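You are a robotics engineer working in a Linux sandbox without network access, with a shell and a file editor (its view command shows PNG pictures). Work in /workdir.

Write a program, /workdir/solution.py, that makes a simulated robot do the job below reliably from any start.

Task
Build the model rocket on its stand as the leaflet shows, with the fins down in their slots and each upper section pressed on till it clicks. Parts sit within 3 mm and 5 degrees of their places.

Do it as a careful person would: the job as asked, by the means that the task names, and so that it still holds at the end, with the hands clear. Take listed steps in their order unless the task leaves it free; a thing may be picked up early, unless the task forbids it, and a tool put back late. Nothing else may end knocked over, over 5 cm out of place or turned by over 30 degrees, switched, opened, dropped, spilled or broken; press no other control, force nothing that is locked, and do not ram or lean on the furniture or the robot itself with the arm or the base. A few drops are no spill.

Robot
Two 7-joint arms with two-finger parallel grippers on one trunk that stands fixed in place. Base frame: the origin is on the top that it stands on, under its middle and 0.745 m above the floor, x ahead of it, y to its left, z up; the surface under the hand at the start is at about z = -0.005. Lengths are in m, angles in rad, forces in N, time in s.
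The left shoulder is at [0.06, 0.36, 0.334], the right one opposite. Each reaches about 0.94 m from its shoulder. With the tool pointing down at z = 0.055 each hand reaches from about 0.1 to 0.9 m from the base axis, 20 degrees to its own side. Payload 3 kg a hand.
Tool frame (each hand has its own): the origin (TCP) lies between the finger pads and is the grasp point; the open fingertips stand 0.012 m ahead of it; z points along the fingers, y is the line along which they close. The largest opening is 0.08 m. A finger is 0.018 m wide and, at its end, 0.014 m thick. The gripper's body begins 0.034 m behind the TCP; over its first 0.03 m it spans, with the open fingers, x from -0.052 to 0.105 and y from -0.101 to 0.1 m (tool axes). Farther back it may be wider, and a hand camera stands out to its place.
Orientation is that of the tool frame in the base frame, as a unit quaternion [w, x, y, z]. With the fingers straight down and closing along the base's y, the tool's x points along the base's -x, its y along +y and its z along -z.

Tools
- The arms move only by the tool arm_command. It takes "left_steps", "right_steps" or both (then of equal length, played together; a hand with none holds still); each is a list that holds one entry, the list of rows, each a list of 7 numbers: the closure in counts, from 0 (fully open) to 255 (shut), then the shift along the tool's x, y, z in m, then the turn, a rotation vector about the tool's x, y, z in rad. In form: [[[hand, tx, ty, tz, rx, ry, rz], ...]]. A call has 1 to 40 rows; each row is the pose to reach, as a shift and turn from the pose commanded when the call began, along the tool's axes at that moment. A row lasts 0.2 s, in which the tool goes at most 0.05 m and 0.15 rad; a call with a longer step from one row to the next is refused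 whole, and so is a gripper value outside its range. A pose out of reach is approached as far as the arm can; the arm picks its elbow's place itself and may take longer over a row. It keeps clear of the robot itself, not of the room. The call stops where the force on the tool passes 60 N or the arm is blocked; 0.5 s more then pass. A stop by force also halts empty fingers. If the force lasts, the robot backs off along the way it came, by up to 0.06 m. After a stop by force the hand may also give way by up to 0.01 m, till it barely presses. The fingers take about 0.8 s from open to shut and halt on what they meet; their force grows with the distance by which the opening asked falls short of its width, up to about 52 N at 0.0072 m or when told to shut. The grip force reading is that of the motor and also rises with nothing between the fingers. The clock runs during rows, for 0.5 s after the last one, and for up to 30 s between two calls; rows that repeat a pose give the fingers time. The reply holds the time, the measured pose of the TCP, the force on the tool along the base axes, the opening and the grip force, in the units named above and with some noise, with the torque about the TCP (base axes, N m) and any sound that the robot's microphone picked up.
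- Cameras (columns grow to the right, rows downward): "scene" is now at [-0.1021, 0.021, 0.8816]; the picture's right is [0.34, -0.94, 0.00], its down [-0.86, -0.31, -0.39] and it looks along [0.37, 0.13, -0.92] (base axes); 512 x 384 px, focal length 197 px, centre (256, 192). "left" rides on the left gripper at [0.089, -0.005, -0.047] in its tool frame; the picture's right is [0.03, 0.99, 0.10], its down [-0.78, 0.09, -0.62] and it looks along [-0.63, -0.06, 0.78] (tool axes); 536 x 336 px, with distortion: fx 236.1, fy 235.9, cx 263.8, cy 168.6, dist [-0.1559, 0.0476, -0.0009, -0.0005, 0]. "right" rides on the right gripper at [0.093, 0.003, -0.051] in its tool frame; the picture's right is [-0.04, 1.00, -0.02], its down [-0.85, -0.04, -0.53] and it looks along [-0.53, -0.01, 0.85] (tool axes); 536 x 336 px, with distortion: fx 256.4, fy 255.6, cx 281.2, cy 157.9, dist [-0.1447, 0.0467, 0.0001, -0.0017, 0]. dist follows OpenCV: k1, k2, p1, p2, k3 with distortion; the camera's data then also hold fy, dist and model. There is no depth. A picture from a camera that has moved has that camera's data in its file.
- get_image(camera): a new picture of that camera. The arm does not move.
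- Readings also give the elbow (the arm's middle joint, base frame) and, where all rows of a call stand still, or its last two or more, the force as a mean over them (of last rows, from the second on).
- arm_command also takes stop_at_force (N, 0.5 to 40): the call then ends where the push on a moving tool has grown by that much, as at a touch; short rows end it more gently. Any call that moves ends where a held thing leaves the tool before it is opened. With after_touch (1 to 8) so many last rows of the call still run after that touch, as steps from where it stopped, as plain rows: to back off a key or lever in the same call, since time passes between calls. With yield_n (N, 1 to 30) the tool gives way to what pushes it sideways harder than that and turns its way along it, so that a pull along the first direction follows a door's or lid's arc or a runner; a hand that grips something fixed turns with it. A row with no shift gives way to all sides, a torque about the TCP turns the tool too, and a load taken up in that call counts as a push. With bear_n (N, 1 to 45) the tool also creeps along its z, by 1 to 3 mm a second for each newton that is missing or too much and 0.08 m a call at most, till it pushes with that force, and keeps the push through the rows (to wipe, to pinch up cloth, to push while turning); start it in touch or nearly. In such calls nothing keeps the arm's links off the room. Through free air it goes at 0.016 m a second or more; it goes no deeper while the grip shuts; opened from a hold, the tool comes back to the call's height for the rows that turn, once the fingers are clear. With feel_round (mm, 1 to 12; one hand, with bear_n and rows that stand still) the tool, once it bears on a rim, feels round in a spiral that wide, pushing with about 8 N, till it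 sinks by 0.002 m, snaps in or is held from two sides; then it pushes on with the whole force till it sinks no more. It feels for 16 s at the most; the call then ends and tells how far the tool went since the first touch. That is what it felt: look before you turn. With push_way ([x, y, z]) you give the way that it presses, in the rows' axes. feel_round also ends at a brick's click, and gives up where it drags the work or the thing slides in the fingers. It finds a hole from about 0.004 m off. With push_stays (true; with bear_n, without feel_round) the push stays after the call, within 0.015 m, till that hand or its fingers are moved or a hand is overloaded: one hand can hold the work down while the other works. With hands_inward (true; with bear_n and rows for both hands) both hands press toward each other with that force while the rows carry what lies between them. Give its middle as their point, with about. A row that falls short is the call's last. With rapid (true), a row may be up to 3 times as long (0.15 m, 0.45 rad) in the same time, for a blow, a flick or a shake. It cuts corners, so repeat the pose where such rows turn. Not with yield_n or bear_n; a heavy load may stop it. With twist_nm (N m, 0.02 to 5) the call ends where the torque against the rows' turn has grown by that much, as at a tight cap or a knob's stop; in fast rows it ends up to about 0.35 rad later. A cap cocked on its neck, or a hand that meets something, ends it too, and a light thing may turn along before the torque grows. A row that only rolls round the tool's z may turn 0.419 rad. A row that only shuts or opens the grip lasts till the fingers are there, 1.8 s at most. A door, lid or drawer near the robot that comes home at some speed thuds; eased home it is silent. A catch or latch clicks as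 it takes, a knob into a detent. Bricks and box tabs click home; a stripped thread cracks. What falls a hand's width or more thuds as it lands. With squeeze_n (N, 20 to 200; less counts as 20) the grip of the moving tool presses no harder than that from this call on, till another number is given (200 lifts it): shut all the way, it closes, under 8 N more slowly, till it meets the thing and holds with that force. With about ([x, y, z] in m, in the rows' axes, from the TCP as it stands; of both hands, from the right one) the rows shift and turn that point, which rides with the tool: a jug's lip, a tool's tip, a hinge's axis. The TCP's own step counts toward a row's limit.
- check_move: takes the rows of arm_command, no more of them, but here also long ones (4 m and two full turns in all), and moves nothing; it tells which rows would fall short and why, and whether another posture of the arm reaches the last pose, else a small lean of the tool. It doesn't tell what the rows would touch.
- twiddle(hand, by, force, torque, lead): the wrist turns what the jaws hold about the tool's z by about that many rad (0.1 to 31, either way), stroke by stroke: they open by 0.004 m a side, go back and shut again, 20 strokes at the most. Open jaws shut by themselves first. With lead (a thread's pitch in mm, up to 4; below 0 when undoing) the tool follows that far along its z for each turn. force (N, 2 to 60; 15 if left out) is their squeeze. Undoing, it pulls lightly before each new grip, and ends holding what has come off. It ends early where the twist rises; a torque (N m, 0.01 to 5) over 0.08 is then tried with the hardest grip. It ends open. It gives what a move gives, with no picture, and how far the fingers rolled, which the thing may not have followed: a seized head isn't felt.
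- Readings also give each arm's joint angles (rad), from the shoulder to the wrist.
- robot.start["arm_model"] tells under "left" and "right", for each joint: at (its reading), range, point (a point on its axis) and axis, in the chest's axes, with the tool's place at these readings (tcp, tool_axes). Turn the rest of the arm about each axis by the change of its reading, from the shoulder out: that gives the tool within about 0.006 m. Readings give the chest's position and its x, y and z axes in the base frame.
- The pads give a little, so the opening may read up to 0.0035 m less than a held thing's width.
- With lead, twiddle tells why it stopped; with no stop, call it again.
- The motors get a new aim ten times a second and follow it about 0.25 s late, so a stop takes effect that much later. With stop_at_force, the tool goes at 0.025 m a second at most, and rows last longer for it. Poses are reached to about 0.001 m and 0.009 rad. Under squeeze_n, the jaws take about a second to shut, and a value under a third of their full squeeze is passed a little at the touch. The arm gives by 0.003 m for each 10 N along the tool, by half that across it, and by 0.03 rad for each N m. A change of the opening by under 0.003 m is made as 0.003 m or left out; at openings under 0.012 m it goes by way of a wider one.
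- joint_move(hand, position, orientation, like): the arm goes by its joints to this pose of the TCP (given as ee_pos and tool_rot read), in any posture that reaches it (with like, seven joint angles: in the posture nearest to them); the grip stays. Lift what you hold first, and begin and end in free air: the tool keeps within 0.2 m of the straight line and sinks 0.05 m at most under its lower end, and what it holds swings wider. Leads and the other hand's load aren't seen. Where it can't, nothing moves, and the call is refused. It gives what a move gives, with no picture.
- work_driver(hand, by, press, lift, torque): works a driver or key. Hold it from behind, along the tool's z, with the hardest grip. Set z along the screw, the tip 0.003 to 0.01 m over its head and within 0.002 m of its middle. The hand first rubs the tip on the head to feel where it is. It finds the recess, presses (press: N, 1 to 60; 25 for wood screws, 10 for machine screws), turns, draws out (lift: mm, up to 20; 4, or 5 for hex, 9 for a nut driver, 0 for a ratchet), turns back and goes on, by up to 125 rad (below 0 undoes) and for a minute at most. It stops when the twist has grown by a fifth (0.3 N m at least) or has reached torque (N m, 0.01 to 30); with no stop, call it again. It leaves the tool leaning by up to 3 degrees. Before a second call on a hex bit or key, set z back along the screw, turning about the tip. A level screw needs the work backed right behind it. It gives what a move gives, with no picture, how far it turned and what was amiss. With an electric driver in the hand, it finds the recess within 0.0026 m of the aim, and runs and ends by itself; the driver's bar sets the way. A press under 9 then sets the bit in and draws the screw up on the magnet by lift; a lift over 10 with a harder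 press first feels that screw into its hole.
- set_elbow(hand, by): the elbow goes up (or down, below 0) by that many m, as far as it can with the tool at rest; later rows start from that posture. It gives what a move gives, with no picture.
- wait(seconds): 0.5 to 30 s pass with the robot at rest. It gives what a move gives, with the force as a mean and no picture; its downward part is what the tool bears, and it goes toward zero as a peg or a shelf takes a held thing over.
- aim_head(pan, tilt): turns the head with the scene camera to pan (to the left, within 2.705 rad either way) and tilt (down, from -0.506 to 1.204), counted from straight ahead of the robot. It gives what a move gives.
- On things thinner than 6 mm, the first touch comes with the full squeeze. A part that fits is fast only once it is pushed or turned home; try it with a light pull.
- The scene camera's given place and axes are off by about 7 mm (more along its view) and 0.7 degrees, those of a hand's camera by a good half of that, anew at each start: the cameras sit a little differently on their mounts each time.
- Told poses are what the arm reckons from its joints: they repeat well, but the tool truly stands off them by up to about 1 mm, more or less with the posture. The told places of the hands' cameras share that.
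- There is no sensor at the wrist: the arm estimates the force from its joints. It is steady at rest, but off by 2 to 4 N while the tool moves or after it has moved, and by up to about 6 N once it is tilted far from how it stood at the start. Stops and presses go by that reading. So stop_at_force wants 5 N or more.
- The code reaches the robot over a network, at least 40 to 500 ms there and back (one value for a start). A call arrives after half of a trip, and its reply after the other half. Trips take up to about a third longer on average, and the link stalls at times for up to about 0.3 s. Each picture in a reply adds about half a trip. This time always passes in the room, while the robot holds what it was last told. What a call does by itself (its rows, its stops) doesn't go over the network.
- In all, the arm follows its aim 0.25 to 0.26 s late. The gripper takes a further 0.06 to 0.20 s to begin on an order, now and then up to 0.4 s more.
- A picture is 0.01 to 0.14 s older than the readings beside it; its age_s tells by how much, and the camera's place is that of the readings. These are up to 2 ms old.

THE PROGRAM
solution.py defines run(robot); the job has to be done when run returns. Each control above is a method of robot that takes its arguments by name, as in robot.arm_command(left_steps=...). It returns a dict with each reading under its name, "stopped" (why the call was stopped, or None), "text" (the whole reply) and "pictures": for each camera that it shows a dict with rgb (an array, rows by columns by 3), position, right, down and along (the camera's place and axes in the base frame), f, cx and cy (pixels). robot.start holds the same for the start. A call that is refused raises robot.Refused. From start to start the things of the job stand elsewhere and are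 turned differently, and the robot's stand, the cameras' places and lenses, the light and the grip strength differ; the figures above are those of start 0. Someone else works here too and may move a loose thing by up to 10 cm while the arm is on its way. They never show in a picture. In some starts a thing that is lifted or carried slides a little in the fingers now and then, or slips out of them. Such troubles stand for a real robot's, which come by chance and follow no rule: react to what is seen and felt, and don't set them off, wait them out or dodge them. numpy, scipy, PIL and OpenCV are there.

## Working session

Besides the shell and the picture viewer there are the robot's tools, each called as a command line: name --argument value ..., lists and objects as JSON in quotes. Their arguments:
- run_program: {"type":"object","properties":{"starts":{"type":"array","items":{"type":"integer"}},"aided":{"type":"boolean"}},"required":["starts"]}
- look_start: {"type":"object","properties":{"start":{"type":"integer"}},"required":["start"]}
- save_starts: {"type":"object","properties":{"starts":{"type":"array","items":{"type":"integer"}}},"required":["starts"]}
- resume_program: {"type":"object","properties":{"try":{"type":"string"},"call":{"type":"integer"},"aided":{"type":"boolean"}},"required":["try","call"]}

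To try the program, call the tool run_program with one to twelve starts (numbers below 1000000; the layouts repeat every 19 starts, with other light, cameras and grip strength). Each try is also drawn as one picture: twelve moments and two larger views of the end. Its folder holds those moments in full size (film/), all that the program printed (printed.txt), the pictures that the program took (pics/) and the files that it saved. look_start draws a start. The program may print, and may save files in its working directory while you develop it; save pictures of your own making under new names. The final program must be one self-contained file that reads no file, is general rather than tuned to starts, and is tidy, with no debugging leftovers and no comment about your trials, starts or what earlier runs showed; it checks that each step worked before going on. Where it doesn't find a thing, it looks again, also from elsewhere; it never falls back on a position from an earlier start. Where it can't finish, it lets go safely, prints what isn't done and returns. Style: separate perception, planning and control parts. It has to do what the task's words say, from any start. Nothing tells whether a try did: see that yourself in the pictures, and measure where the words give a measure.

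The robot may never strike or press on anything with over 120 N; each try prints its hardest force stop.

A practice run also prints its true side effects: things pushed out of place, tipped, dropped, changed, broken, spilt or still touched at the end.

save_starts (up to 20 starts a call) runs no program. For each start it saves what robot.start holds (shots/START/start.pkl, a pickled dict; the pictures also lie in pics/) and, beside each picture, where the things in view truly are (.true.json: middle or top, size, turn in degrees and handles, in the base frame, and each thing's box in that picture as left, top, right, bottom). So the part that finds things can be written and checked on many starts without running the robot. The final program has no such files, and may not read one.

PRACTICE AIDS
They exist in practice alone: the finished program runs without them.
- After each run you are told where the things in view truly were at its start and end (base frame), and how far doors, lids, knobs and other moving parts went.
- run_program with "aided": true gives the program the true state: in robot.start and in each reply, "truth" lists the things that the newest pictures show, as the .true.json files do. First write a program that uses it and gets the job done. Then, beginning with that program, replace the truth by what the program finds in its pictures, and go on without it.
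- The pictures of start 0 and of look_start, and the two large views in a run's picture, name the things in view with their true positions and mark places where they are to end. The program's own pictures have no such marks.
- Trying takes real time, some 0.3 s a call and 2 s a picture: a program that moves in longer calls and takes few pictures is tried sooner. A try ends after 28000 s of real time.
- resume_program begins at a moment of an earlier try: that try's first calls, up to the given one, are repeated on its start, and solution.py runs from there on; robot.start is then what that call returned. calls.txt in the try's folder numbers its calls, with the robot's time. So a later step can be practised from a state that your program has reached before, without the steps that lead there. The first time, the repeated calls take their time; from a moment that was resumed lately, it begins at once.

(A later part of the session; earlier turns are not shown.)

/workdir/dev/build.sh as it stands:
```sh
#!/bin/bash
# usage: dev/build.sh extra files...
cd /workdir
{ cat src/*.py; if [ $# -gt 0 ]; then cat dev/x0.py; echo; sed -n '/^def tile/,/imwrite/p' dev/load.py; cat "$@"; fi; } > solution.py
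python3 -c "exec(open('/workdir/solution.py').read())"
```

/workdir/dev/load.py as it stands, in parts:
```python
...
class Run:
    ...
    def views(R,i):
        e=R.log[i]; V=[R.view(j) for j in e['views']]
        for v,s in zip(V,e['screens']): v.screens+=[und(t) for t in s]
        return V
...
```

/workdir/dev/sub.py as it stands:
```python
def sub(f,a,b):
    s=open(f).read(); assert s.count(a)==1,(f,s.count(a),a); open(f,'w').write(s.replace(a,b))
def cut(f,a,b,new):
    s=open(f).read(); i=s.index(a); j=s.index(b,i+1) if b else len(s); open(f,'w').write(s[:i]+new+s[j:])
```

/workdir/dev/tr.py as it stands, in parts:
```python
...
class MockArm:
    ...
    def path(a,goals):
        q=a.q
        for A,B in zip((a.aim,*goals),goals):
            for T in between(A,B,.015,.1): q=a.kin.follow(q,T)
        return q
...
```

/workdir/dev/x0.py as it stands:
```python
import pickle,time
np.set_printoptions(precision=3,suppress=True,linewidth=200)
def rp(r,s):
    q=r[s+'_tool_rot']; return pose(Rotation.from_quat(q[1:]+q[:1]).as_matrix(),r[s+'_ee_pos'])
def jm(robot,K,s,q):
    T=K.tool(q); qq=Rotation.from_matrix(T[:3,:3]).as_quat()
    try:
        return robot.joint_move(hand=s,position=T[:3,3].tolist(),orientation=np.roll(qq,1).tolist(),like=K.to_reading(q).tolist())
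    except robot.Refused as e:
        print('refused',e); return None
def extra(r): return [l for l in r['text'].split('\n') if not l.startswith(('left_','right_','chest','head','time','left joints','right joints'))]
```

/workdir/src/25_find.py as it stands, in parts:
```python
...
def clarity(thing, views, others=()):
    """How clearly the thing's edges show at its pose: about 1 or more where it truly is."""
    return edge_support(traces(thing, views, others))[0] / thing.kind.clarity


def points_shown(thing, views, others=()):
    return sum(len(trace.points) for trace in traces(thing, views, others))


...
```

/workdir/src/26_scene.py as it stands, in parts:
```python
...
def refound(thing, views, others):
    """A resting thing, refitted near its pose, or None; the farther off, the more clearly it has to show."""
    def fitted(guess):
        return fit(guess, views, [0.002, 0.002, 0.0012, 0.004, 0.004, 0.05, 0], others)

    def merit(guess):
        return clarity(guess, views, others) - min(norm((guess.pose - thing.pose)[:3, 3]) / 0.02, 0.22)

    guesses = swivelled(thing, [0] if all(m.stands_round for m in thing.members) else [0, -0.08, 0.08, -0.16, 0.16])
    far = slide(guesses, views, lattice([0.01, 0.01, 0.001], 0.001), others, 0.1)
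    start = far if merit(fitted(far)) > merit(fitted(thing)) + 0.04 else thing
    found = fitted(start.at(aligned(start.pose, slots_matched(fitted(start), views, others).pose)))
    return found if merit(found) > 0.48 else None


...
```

```bash
cd /workdir && export OMP_NUM_THREADS=1 OPENBLAS_NUM_THREADS=1 && python3 - <<'E'
import sys; sys.path.insert(0,'dev')
from sub import sub,cut
sub('src/26_scene.py','''    return found if merit(found) > 0.48 else None
''','''    just_gone = points_shown(found, views[-1:], others) > 100 and clarity(found, views[-1:], others) < 0.3
    return found if merit(found) > 0.48 and not just_gone else None
''')
E
cat src/23_calib.py src/25_find.py
```

```text
# ======================================================================================
# PERCEPTION: how a hand camera truly sits on its gripper
# ======================================================================================

def matched_rays(views):
    """For each pair of views, the rays to the features that both of them show."""
    finder, features = cv2.SIFT_create(1500, contrastThreshold=0.02), []
    for view in views:
        spots, marks = finder.detectAndCompute(cv2.cvtColor(view.rgb, cv2.COLOR_RGB2GRAY), None)
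        if len(spots) > 10:
            features.append((view, view.local_rays([np.subtract(s.pt, 0.25) for s in spots]), marks))
    pairs = []
    for (a, rays_a, marks_a), (b, rays_b, marks_b) in itertools.combinations(features, 2):
        good = [(m.queryIdx, m.trainIdx) for m, n in cv2.BFMatcher().knnMatch(marks_a, marks_b, 2)
                if m.distance < 0.75 * n.distance]
        if good and norm(a.eye - b.eye) > 0.05:
            i, j = np.transpose(good)
            pairs.append((a, b, rays_a[i], rays_b[j]))
    return pairs


def ray_gaps(pair, mount):
    """By how many pixels each two matched rays miss each other."""
    a, b, rays_a, rays_b = pair
    A, B = a.tool @ mount, b.tool @ mount
    u, v, base = rays_a @ A[:3, :3].T, rays_b @ B[:3, :3].T, unit(B[:3, 3] - A[:3, 3])
    across_u, across_v = np.cross(base, u), np.cross(base, v)
    return a.focal[0] * np.sum(across_u * v, 1) / np.hypot(norm(across_u), norm(across_v))


def calibrate_mount(views):
    """The camera's pose in the tool frame, from its own finger pads and from features of the room."""
    spread = np.array([0.003, 0.003, 0.005] + [0.006] * 3)
    told = inv(views[0].tool) @ views[0].told
    blend = View(dict(views[0].picture, rgb=np.mean([view.rgb for view in views], 0)))
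    pads = Thing(Kind("pads", pad_lines(views[0].opening)), np.eye(4))
    pairs = matched_rays(views)

    def mount(x):
        return told @ from_step(x * spread)

    def gaps(x):
        return np.concatenate([[]] + [ray_gaps(pair, mount(x)) for pair in pairs])

    def pad_trace(x):
        blend.place(mount(x))
        return Trace(blend, pads)

    def refined(x):
        for width in (3, 2, 1.5, 1, 1, 0.7):
            trace = pad_trace(x).match(max(width, 2))
            weights = np.r_[trace.weights, np.full(len(gaps(x)), 0.5)]
            x = robust_solve(lambda x: np.r_[trace.misses(inv(mount(x))), gaps(x)], weights, x, width, 0.5)
        return x

    def merit(x):
        return pad_trace(x).support(np.zeros((1, 3)))[0] * (20 + np.exp(-2 * gaps(x) ** 2).sum())

    shifts = lattice([0.012, 0.012, 0.0105], 0.00075) * [1, 1, 2]
    support = pad_trace(np.zeros(6)).support(-shifts @ told[:3, :3].T) - (norm(shifts / spread[:3]) / 10) ** 2
    good = np.argsort(-support)[:1000]
    guesses = thin_out(shifts[good], support[good], 0.004)[:6]
    return mount(max((refined(np.r_[guess, 0, 0, 0] / spread) for guess in guesses), key=merit))


# ======================================================================================
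# PERCEPTION: finding things on the table
# ======================================================================================

WORK_AREA = np.array([[-0.08, -0.9], [0.75, 0.9]])


def around(point, reach):
    return point[:2] + np.array([[-reach], [reach]])


def inside(area, points):
    return ((points[..., :2] > area[0]) & (points[..., :2] < area[1])).all(-1)


def level_grid(area, level, step):
    """Points that cover the area on a level; x grows along the rows."""
    x, y = (np.arange(low, high, step) for low, high in np.transpose(area))
    return np.stack(np.meshgrid(x, y, [level]), -1)[:, :, 0]


def colour_votes(colour, points, views, others):
    """For each point, in how many views it has that colour and in how many it shows."""
    votes, looks = np.zeros((2, len(points)))
    for view in views:
        shown = view.shows(points, others)
        votes += pick(view.colours[colour], view.project(points)) * shown
        looks += shown
    return votes, looks


def colour_share(thing, views, others):
    """The share of the thing's spots that have its colour."""
    kind, sums = thing.kind, np.zeros(2)
    if kind.colour is None:
        return 1.0
    for view in views:
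        facing = turn("z", bearing(thing.local(view.eye)) * isinstance(kind.shape, Turned))
        sums += np.sum(colour_votes(kind.colour, apply(thing.scaled @ facing, kind.spots), [view], others), 1)
    return sums[0] / max(sums[1], 1)


def clarity(thing, views, others=()):
    """How clearly the thing's edges show at its pose: about 1 or more where it truly is."""
    return edge_support(traces(thing, views, others))[0] / thing.kind.clarity


def points_shown(thing, views, others=()):
    return sum(len(trace.points) for trace in traces(thing, views, others))


def likeness(thing, views, others=(), enough=200):
    """Its clarity, less where little of it shows or it lacks its colour. Black may look grey in the glare."""
    coloured = (0.6 if thing.kind.colour == "black" else 0.3) + 1.2 * colour_share(thing, views, others)
    return clarity(thing, views, others) * min(1, points_shown(thing, views, others) / enough) * min(1, coloured)


def nearest_views(point, views, others, count=3):
    showing = (view for view in sorted(views, key=lambda view: norm(view.eye - point))
               if view.frames(point, 12) and view.shows(point[None], others)[0])
    return list(itertools.islice(showing, count))


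def thin_out(points, merit, distance):
    """The best points that keep that distance from each other, best first."""
    kept = []
    for i in np.argsort(-merit):
        if not kept or norm(points[kept] - points[i]).min() > distance:
            kept.append(i)
    return points[kept]


def colour_patches(kind, level, views, others, area):
    """Points on a level where the views agree on a lone patch of the kind's colour and girth."""
    points, halo = [np.zeros((0, 3))], Turned.ring(0.05, 0, np.arange(16) * np.pi / 8)[0]
    for view in views:
        mask = view.colours[kind.colour]
        radius = cv2.distanceTransform(mask.astype(np.uint8), cv2.DIST_L2, 5)
        rows, columns = np.nonzero((radius > 0) & (radius == cv2.dilate(radius, np.ones((9, 9)))))
        if len(rows):
            peaks = view.on_level(np.c_[columns, rows], level)
            girth = radius[rows, columns] * norm(peaks - view.eye) / view.focal[0] / MM
            peaks = peaks[(girth > kind.girth[0]) & (girth < kind.girth[1]) & inside(area, peaks)]
            lone = pick(np.maximum(mask, view.colours["any"]), view.project(peaks[:, None] + halo)).mean(1) < 0.5
            points.append(peaks[lone & view.shows(peaks, others)])
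    points = np.vstack(points)
    votes, looks = colour_votes(kind.colour, points, views, others)
    agreed = votes > 0.4 * looks
    merit = votes / (looks + 1) - 0.3 * norm(points[:, :2] - np.mean(area, 0))
    return thin_out(points[agreed], merit[agreed], 0.022)


def plan_grain(grid, views):
    """The edge directions that the views show, on average, on a level grid."""
    framed = [view.frames(grid)[..., None] for view in views]
    grain = sum(grain_of(pick(view.tones, view.project(grid))) * seen for view, seen in zip(views, framed))
    return (grain / (sum(framed) + 1)).astype(np.float32)


def ring_centres(radius, level, views, area):
    """Points on a level round which the views show a ring of about that radius, the clearest first."""
    step = 0.002
    grid = level_grid(area, level, step)
    grain = plan_grain(grid, views)
    y, x = np.mgrid[-36:37, -36:37] * step
    doubled, merit = 2 * np.arctan2(y, x), 0
    for scale in (0.95, 1.0, 1.05):
        ring = np.exp(-((np.hypot(x, y) - radius * scale) / step) ** 2)
        merit = np.maximum(merit, cv2.filter2D(grain[..., 0], -1, ring * np.cos(doubled) / ring.sum())
                           + cv2.filter2D(grain[..., 1], -1, ring * np.sin(doubled) / ring.sum()))
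    peaks = (merit > 0.04) & (merit == cv2.dilate(merit, np.ones((15, 15))))
    return thin_out(grid[peaks], merit[peaks], 0.03)


def at_rest(kind, rest, size):
    return Thing(kind, resized(rest, size), size)


def spun(thing, views, others):
    """The thing as it is; the fin can, turned about its axis so that its slots are where the views show them."""
    turns = turn("z", np.arange(20 if thing.kind is CAN else 1) * THIRD / 20)
    return slide([thing.at(T) for T in thing.pose @ turns], views, np.zeros((1, 3)), others)


def examine(model, anchor, place, views, others, doubt):
    """Likely poses of a resting thing whose anchor point lies near the place, with their likeness."""
    guesses = [model.at(shift(place) @ T @ shift(-anchor) @ model.pose)
               for T in turn("z", np.arange(1 if model.stands_round else 30) * 0.21)]
    near = nearest_views(place, views, others, 5)
    for first in range(0, len(guesses), 10):
        thing = slide(guesses[first:first + 10], near[:2], lattice([0.012, 0.012, 0], 0.003), others)
        if clarity(thing, near[:2], others) > 0.3:
            sized = [Thing(thing.kind, thing.pose, thing.size + change) for change in {-doubt[1], 0, doubt[1]}]
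            thing = spun(slide(sized, near[:3], lattice([0.012, 0.012, 1.5 * doubt[0]], 0.0015), others), near, others)
            thing = fit(thing, near, [0.004, 0.004, doubt[0], 0, 0, 0.15, doubt[1]], others)
            yield likeness(thing, near, others), thing


def find(kind, size, floor, views, others, area=WORK_AREA, doubt=(0.001, 0.0)):
    """The thing of that kind that rests on the table within the area, or None.

    doubt tells how far the table's height and the thing's size may be off."""
    best, best_merit = None, 0.72
    for rest in kind.rests:
        model = at_rest(kind, rest, size)
        if kind.colour is None:
            radius, height = STAND.shape.side[1] * size
            anchor, places = UP * height, ring_centres(radius, floor + height, views, area)
        else:
            spot = kind.spots[0] * ([rest[2, 0], 0, 1] if isinstance(kind.shape, Turned) else 1)
            anchor = apply(model.scaled, spot)
            places = colour_patches(kind, floor + anchor[2], views, others, area)
        for rank, place in enumerate(places[:50]):
            if rank >= 5 and best_merit > 0.85:
                break
            for merit, thing in examine(model, anchor, place, views, others, doubt):
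                if merit > best_merit:
                    best, best_merit = thing, merit
        if best_merit > 0.85:
            area = around(best.middle, best.reach)
    return best


def colour_heaps(kind, floor, views, others, area):
    """Points over the table where all views show much of the kind's colour that no known thing accounts for."""
    points = (level_grid(area, floor, 0.005).reshape(-1, 1, 3) + np.outer(np.arange(1, 13) * 0.005, UP)).reshape(-1, 3)
    amounts = []
    for view in views:
        mask = view.colours[kind.colour].copy()
        for member in (member for thing in others for member in thing.members):
            if member.kind.colour == kind.colour and view.frames(member.middle, -40):
                mask[outline_mask(member, view)] *= 0.2
        amounts.append(pick(cv2.GaussianBlur(mask, (0, 0), 7), view.project(points)) * view.frames(points))
    amount = np.mean(np.sqrt(amounts), 0) ** 2
    best = np.argsort(-amount)[:min(2000, np.sum(amount > 0.12))]
    best = best[sum(view.shows(points[best], others) for view in views) > 1]
    return thin_out(points[best], amount[best] - 0.5 * norm(points[best, :2] - area.mean(0)), 0.025)


def tumbled(kind, size, place, views, others):
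    """Likely poses of a part that lies any way up with the middle of its coloured patch near the place."""
    heights = np.linspace(-1, 1, 300)
    turns = turn("z", np.arange(300) * 2.4) @ turn("y", np.arccos(heights))
    model = Thing(kind, shift(-kind.spots[0] * size * (1 if kind is FIN else UP)), size)
    if kind is FIN:
        turns = (turns[:, None] @ turn("z", np.arange(30) * 0.21)).reshape(-1, 4, 4)
        outline = place + 0.85 * model.corners[8:] @ np.swapaxes(turns[:, :3, :3], 1, 2)
        promise = np.max([sum(pick(view.colours[kind.colour], view.project(outline + offset)).sum(1) for view in views)
                          for offset in lattice([0.005] * 3, 0.005)], 0)
    else:
        promise = -np.minimum(abs(heights), 20 * (1 - abs(heights)))
    offsets = lattice([0.014] * 3, 0.0035) * (0.5 if kind is FIN else 1)
    guesses = [slide([model.at(shift(place) @ T @ model.pose)], views, offsets, others)
               for T in turns[np.argsort(-promise)[:180]]]
    for guess in sorted(guesses, key=lambda guess: -likeness(guess, views, others))[:8]:
        for _ in range(2):
            guess = fit(spun(guess, views, others), views, [0.004] * 3 + [0.15] * 3 + [0], others)
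        yield guess


def find_fallen(kind, size, floor, views, others, area):
    """A part within the area, where it may also lie on another thing or lean against it; or None."""
    def merit(part):
        free = np.any([view.shows(part.corners + UP * 0.004, others) for view in views], 0).mean()
        return min(1, free / 0.8) * (part.corners[:, 2].min() > floor - 0.004) * likeness(part, views, others)

    best = find(kind, size, floor, views, others, area)
    best_merit = max(0.78, merit(best) + 0.06 if best else 0)
    heaps = colour_heaps(kind, floor, views, others, area)[:5]
    for rank, place in enumerate(sorted(heaps, key=lambda heap: not best or norm(heap - best.middle) > best.reach)):
        if rank == 0 or best_merit < (1.2 if kind is FIN else 0.95):
            for part in tumbled(kind, size, place, views, others):
                if merit(part) > best_merit:
                    best, best_merit = part, merit(part)
    return best if best_merit > 0.78 else None


def slot_in_holder(holder, slot, size, flipped=False):
    """The pose of a fin that stands in the middle of that slot (-1, 0 or 1) of the holder."""
    across = turn("z", -np.pi / 2 if flipped else np.pi / 2)
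    return holder.place(50 * slot, 0, 8) @ across @ shift(-26.5 * MM * size, 0, 0)


def fin_in_holder(holder, size, views, others):
    """A fin that stands in a slot of the holder and is none of the other things, or None."""
    for slot in (-1, 0, 1):
        guesses = [Thing(FIN, slot_in_holder(holder, slot, size, flipped), size) for flipped in (False, True)]
        near = nearest_views(guesses[0].middle, views, others, 5)
        if near and all(norm(t.middle - guesses[0].middle) > 0.025 for t in others if t.kind is FIN):
            offsets = lattice([0.002, 0.014, 0], 0.001) @ holder.pose[:3, :3].T
            fin = fit(slide(guesses, near, offsets, others), near, [.002, .002, .001, 0, 0, .02, 0], others)
            if likeness(fin, near, others) > 0.65:
                return fin
    return None


def easel_guesses(floor, views):
    """Leaflets whose top, front and back edges lie on lines that the views show, the likeliest first."""
    step, sizes, found = 0.004, np.arange(0.9, 1.11, 0.02), []
    area = WORK_AREA + [[0.2, -0.2], [0.3, 0.2]]
    low, *tops = (plan_grain(level_grid(area, floor + 0.265 * size, step), views) for size in (0, *sizes))
    square = level_grid(around(np.zeros(2), 1), 0, step)[..., :2].astype(np.float32)
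    for yaw in np.radians(np.arange(0, 180, 1.2)):
        points = cv2.transform(square, (shift(*area.mean(0), 0) @ turn("z", yaw))[:2, [0, 1, 3]])
        pixels, across = ((points - area[0]) / step).astype(np.float32), -heading(2 * yaw)[None, :2]
        lines = [cv2.blur(cv2.remap(cv2.transform(grain, across), pixels, None, cv2.INTER_LINEAR), (97, 1)).clip(0, 0.4)
                 for grain in (low, *tops)]
        for (size, top), side in itertools.product(zip(sizes, lines[1:]), (1, -1)):
            merit = sum(np.roll(line, round(-side * y * size / step), 0)
                        for line, y in ((1.5 * top, 0.057), (lines[0], -0.096), (lines[0], 0.096)))
            for row in np.flatnonzero(merit.max(1) > 0.4):
                column = merit[row].argmax()
                found.append((*points[row, column], yaw + np.pi * (side < 0), size, merit[row, column]))
    found, scale = np.reshape(found, (-1, 5)), np.array([1, 1, 0.3, 0.7])
    return [Thing(LEAFLET, shift(x, y, floor) @ turn("z", yaw), size)
            for x, y, yaw, size in thin_out(found[:, :4] * scale, found[:, 4], 0.06)[:60] / scale]


def easel_merit(leaflet, views, others):
    """How clearly a leaflet shows; its top, its foot and each of its ends all have to."""
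    found, supports = traces(leaflet, views, others), []
    for piece in range(4):
        for trace in found:
            x, _, z = trace.points.T
            trace.stress = 1.0 * (np.select([x < -0.209, x > 0.209, z > 0.1], [0, 1, 2], 3) == piece)
        counts = [trace.stress.sum() for trace in found]
        supports.append(np.average([trace.support(np.zeros((1, 3)))[0] for trace in found] + [0.3], 0, counts + [10]))
    return 1 / np.mean(1 / np.maximum(supports, 0.01)) / LEAFLET.clarity


def find_leaflets(floor, views):
    """The leaflets on their easels. They are all of one size and do not stand in each other."""
    def fitted(guess):
        guess = Thing(LEAFLET, guess.pose, (kept or [guess])[0].size)
        near = nearest_views(guess.middle, views, (), 5) or views
        guess = slide([guess], near, lattice([0.12, 0.004, 0], 0.002) @ guess.pose[:3, :3].T, kept)
        leaflet = fit(guess, near, [0.01, 0.01, 0.002, 0, 0, 0.03, 0.005 if kept else 0.03], kept, reaches=(6, 4, 3))
        return easel_merit(leaflet, near, kept), leaflet

    def apart(leaflet, gap):
        return all((abs(known.local(leaflet.middle)[:2]) > [gap, 0.2]).any() for known in kept)

    guesses, kept = easel_guesses(floor, views), []
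    while True:
        found = [fitted(guess) for guess in guesses if apart(guess, 0.25)]
        found = [(merit, leaflet) for merit, leaflet in found if merit > 0.57 and apart(leaflet, 0.34)]
        if not found:
            return kept
        kept.append(max(found, key=lambda pair: pair[0])[1])


def find_clutter(floor, views, others):
    """Low boxes round all else that lies on the table and is coloured or black."""
    step, boxes = 0.006, []
    rows = level_grid(WORK_AREA, floor + 0.008, step)
    grid = rows.reshape(-1, 3)
    marks = sum(pick(np.maximum(view.colours["any"], view.colours["black"]), view.project(grid))
                * view.frames(grid) for view in views)
    taken = marks > 0.7 * np.maximum(sum(view.frames(grid) for view in views), 2)
    taken[taken] = colour_votes("any", grid[taken], views, others)[1] > 1
    for thing in others:
        taken &= norm((grid - thing.middle)[:, :2]) > min(thing.reach, 0.14) + 0.005
    mask = taken.reshape(rows.shape[:2]).astype(np.uint8)
    for outline in cv2.findContours(mask, cv2.RETR_LIST, cv2.CHAIN_APPROX_SIMPLE)[0]:
        middle, sides, angle = cv2.minAreaRect(outline)
        if 1 < max(sides) < 0.16 / step:
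            a, b = (np.array(sides) + 1) * step / 2
            kind = Kind("clutter", Blocks([box((-a, a), (-b, b), (0, 0.03))], 1.0, []))
            boxes.append(Thing(kind, shift(*(WORK_AREA[0] + np.array(middle) * step), floor)
                               @ turn("z", np.radians(angle))))
    return boxes
```

```bash
cd /workdir && dev/build.sh && wc solution.py && cp solution.py old/clean_032.py
```

```text
  3051  17974 149004 solution.py
```

run_program --starts '[60,61,62,63]'

```text
start 60: the program ran to its end; ended at 814 s after 542 calls; force stops 0; side effects: none; picture: runs/032_start60/film.png
truly, at the start (base frame, m): rocket stand middle [0.167, 0.108, 0.029], turned -85.0 degrees; fin can middle [0.374, 0.117, 0.022], turned -165.0 degrees; body tube middle [0.352, -0.003, 0.013], turned -31.0 degrees; payload bay middle [0.18, -0.133, 0.011], turned 107.0 degrees; nose cone middle [0.336, 0.261, 0.006], turned -94.0 degrees; leaflet middle [0.556, -0.172, 0.115], turned -117.0 degrees; leaflet middle [0.643, 0.256, 0.115], turned 68.0 degrees; fin holder middle [0.285, -0.158, 0.0], turned -105.0 degrees; leaflet middle [0.428, -0.593, 0.115], turned -114.0 degrees; flight camera middle [0.874, 0.161, 0.002], turned 84.0 degrees; stub antenna middle [0.868, 0.226, 0.008], turned 37.0 degrees; planet carrier middle [0.268, -0.466, 0.005], turned -120.0 degrees; quadcopter frame middle [0.904, -0.043, 0.007], turned 68.0 degrees; flight board middle [0.942, 0.131, -0.004], turned 97.0 degrees; ring gear middle [0.176, -0.407, 0.005], turned -105.0 degrees; clear dome middle [0.978, 0.225, 0.009], turned 76.0 degrees
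truly, at the end (base frame, m): rocket stand middle [0.167, 0.108, 0.029], turned -85.0 degrees; fin can middle [0.166, 0.108, 0.055], turned 78.0 degrees; rocket fin middle [0.192, 0.137, 0.051], turned 48.0 degrees; rocket fin middle [0.179, 0.071, 0.051], turned -72.0 degrees; rocket fin middle [0.129, 0.115, 0.051], turned 168.0 degrees; body tube middle [0.166, 0.108, 0.125], turned -59.0 degrees; payload bay middle [0.166, 0.108, 0.196], turned -30.0 degrees; nose cone middle [0.166, 0.108, 0.251], turned -20.0 degrees
Trying again: fin can is not where it was.
Looking again: stand is not where it was.
Trying again: body tube drags the stand.
Trying again: body tube lies a little otherwise.
The rocket is built.

start 61: the program ran to its end; ended at 499 s after 379 calls; force stops 0; side effects: none; picture: runs/032_start61/film.png
truly, at the start (base frame, m): rocket stand middle [0.177, -0.059, 0.03], turned -62.0 degrees; fin can middle [0.312, 0.226, 0.023], turned -29.0 degrees; rocket fin middle [0.347, -0.092, 0.022], turned 16.0 degrees; rocket fin middle [0.365, -0.136, 0.022], turned 17.0 degrees; rocket fin middle [0.379, -0.183, 0.022], turned 15.0 degrees; body tube middle [0.407, 0.017, 0.015], turned 87.0 degrees; payload bay middle [0.333, 0.119, 0.013], turned 31.0 degrees; nose cone middle [0.166, 0.144, 0.008], turned 177.0 degrees; leaflet middle [0.668, -0.468, 0.13], turned -82.0 degrees; leaflet middle [0.609, -0.032, 0.13], turned -82.0 degrees; leaflet middle [0.544, 0.406, 0.13], turned 99.0 degrees; planet carrier middle [0.479, -0.345, 0.006], turned -129.0 degrees; ring gear middle [0.355, -0.42, 0.008], turned -82.0 degrees
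truly, at the end (base frame, m): rocket stand middle [0.177, -0.059, 0.03], turned -62.0 degrees; fin can middle [0.177, -0.059, 0.056], turned 59.0 degrees; rocket fin middle [0.145, -0.039, 0.052], turned 149.0 degrees; rocket fin middle [0.21, -0.041, 0.052], turned 29.0 degrees; rocket fin middle [0.176, -0.096, 0.052], turned -91.0 degrees; body tube middle [0.177, -0.059, 0.123], turned 30.0 degrees; payload bay middle [0.177, -0.059, 0.191], turned 20.0 degrees; nose cone middle [0.177, -0.059, 0.245], turned 0.0 degrees
The rocket is built.

start 62: the program ran to its end; ended at 138 s after 60 calls; force stops 0; side effects: none; picture: runs/032_start62/film.png
truly, at the start (base frame, m): rocket stand middle [0.146, -0.122, 0.026], turned -5.0 degrees; fin can middle [0.28, 0.206, 0.019], turned 155.0 degrees; rocket fin middle [0.352, -0.1, 0.017], turned 11.0 degrees; rocket fin middle [0.361, -0.15, 0.017], turned 11.0 degrees; rocket fin middle [0.37, -0.199, 0.017], turned 11.0 degrees; body tube middle [0.183, 0.039, 0.011], turned -135.0 degrees; payload bay middle [0.414, -0.001, 0.009], turned 132.0 degrees; nose cone middle [0.361, 0.09, 0.004], turned -119.0 degrees; leaflet middle [0.612, -0.096, 0.118], turned -77.0 degrees; leaflet middle [0.486, 0.323, 0.118], turned 109.0 degrees; ring gear middle [0.35, -0.537, 0.006], turned -78.0 degrees; planet carrier middle [0.483, -0.514, 0.003], turned -96.0 degrees; fin holder middle [0.362, -0.15, -0.001], turned -79.0 degrees; leaflet middle [0.672, -0.536, 0.118], turned -78.0 degrees
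truly, at the end (base frame, m): rocket stand middle [0.146, -0.122, 0.026], turned -5.0 degrees; fin can middle [0.28, 0.206, 0.019], turned 155.0 degrees; rocket fin middle [0.361, -0.15, 0.017], turned 11.0 degrees; rocket fin middle [0.37, -0.199, 0.017], turned 11.0 degrees; body tube middle [0.183, 0.039, 0.011], turned -135.0 degrees; payload bay middle [0.414, -0.001, 0.009], turned 132.0 degrees; nose cone middle [0.361, 0.09, 0.004], turned -119.0 degrees
Not done: fin can, fin 1, fin 2, fin 3, body tube, payload bay, nose cone not fitted, as no hand can bring fin can to its place.

start 63: the program ran to its end; ended at 601 s after 411 calls; force stops 0; side effects: none; picture: runs/032_start63/film.png
truly, at the start (base frame, m): rocket stand middle [0.284, 0.05, 0.032], turned -7.0 degrees; fin can middle [0.111, -0.115, 0.025], turned 28.0 degrees; body tube middle [0.028, 0.187, 0.017], turned -78.0 degrees; payload bay middle [0.114, 0.214, 0.015], turned -100.0 degrees; nose cone middle [0.195, -0.087, 0.01], turned 162.0 degrees; leaflet middle [0.541, -0.002, 0.129], turned -59.0 degrees; deck plate middle [0.761, 0.177, 0.016], turned -103.0 degrees; planet carrier middle [0.576, -0.341, 0.009], turned -82.0 degrees; leaflet middle [0.767, -0.39, 0.129], turned -64.0 degrees; deck nut middle [0.782, 0.046, 0.003], turned 102.0 degrees; flight camera middle [0.547, 0.46, 0.007], turned 134.0 degrees; leaflet middle [0.318, 0.377, 0.129], turned 121.0 degrees; yellow motor arm middle [0.885, 0.244, 0.019], turned -149.0 degrees; quadcopter frame middle [0.794, 0.396, 0.012], turned 113.0 degrees; ring gear middle [0.459, -0.458, 0.011], turned -59.0 degrees; red motor arm middle [0.912, 0.198, 0.019], turned -149.0 degrees
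truly, at the end (base frame, m): rocket stand middle [0.284, 0.05, 0.032], turned -7.0 degrees; fin can middle [0.284, 0.05, 0.057], turned 38.0 degrees; rocket fin middle [0.262, 0.079, 0.053], turned 128.0 degrees; rocket fin middle [0.271, 0.016, 0.053], turned -112.0 degrees; rocket fin middle [0.32, 0.055, 0.053], turned 8.0 degrees; body tube middle [0.284, 0.05, 0.122], turned -40.0 degrees; payload bay middle [0.284, 0.05, 0.189], turned -30.0 degrees; nose cone middle [0.284, 0.05, 0.241], turned -30.0 degrees
The rocket is built.
```

```bash
cd /workdir && ls runs/032_start62/pics | head -40; cat runs/032_start62/pics/$(ls runs/032_start62/pics | grep json | sed -n 5p); dev/build.sh dev/trace.py
```

```text
000_left.json
000_left.png
000_right.json
000_right.png
000_scene.json
000_scene.png
003_left.json
003_left.png
007_right.json
007_right.png
012_left.json
012_left.png
016_left.json
016_left.png
020_left.json
020_left.png
022_left.json
022_left.png
024_left.json
024_left.png
028_left.json
028_left.png
033_right.json
033_right.png
037_right.json
037_right.png
039_right.json
039_right.png
041_right.json
041_right.png
045_right.json
045_right.png
049_right.json
049_right.png
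059_left.json
059_left.png
062_left.json
062_left.png
066_left.json
066_left.png
{"position": [0.3083, -0.3689, 0.5178], "right": [-0.0057, 0.9962, -0.0873], "down": [0.807, 0.0561, 0.5879], "along": [0.5905, -0.0671, -0.8042], "f": 270.6, "cx": 267.2, "cy": 166.3, "fy": 270.5, "dist": [-0.1167, 0.0478, 0.0001, -0.001, 0], "model": "radial", "age_s": 0.051}
```

View /workdir/runs/032_start62/film.png

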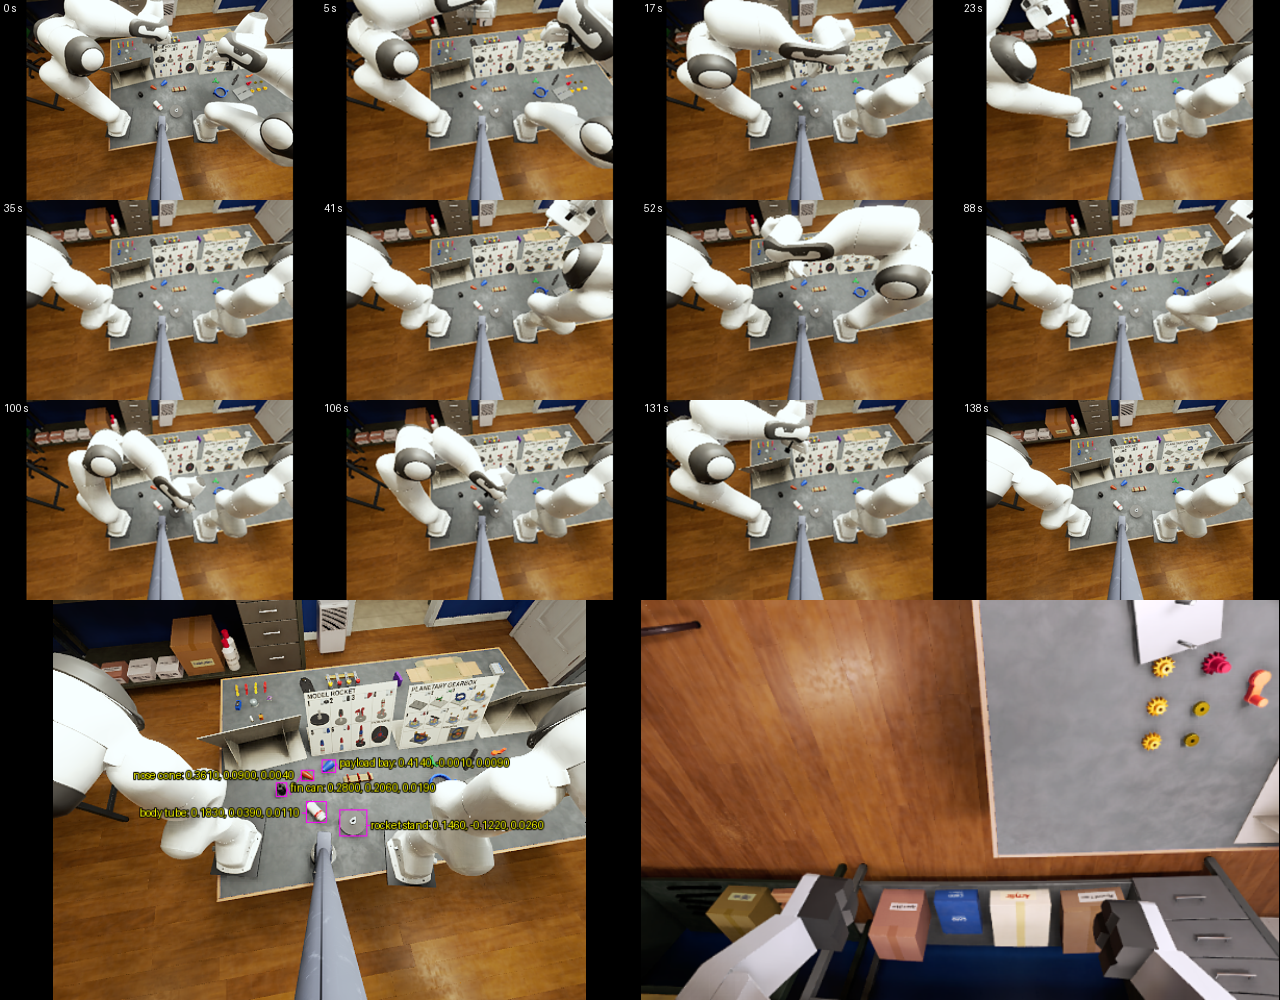

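```bash
cd /workdir && ls && ls runs | tail -12 && wc -l src/*.py && cat runs/032_start62/printed.txt | tail -30 && cat runs/032_start62/calls.txt | head -60
```

```text
dev
old
pics
runs
shots
solution.py
src
start0
v
030_start47
030_start57
030_start59
030_start66
031_start59
031_start68
031_start70
031_start77
032_start60
032_start61
032_start62
032_start63
    15 src/00_head.py
   118 src/10_geometry.py
   162 src/20_shapes.py
   196 src/21_models.py
   176 src/22_views.py
    65 src/23_calib.py
   126 src/24_fit.py
   313 src/25_find.py
   192 src/26_scene.py
    96 src/40_kin.py
   288 src/42_space.py
   478 src/44_plan.py
   176 src/60_arm.py
   200 src/64_body.py
   450 src/70_job.py
  3051 total
Not done: fin can, fin 1, fin 2, fin 3, body tube, payload bay, nose cone not fitted, as no hand can bring fin can to its place.
1 1.7 s arm_command
2 3.0 s wait
3 3.3 s get_image
4 5.0 s arm_command
5 6.4 s wait
6 6.7 s get_image
7 10.2 s joint_move
8 12.4 s joint_move
9 13.8 s wait
10 14.1 s get_image
11 16.8 s joint_move
12 18.0 s wait
13 18.4 s get_image
14 21.3 s joint_move
15 22.6 s wait
16 23.0 s get_image
17 24.4 s wait
18 24.8 s get_image
19 26.2 s wait
20 26.6 s get_image
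21 29.1 s joint_move
22 30.4 s wait
23 30.7 s get_image
24 34.6 s joint_move
25 37.2 s joint_move
26 38.6 s wait
27 38.9 s get_image
28 41.4 s joint_move
29 42.7 s wait
30 43.0 s get_image
31 44.5 s wait
32 44.8 s get_image
33 46.2 s wait
34 46.5 s get_image
35 49.9 s joint_move
36 51.3 s wait
37 51.6 s get_image
38 54.1 s joint_move
39 55.4 s wait
40 55.7 s get_image
41 88.4 s joint_move
42 91.5 s joint_move
43 94.4 s joint_move
44 97.2 s joint_move
45 100.1 s joint_move
46 101.4 s wait
47 101.8 s get_image
48 104.1 s joint_move
49 105.3 s wait
50 105.7 s get_image
51 107.3 s joint_move
52 108.6 s wait
53 108.9 s get_image
54 110.4 s wait
55 110.7 s get_image
56 112.1 s wait
57 112.4 s get_image
58 131.5 s joint_move
59 134.8 s joint_move
60 137.8 s joint_move
```

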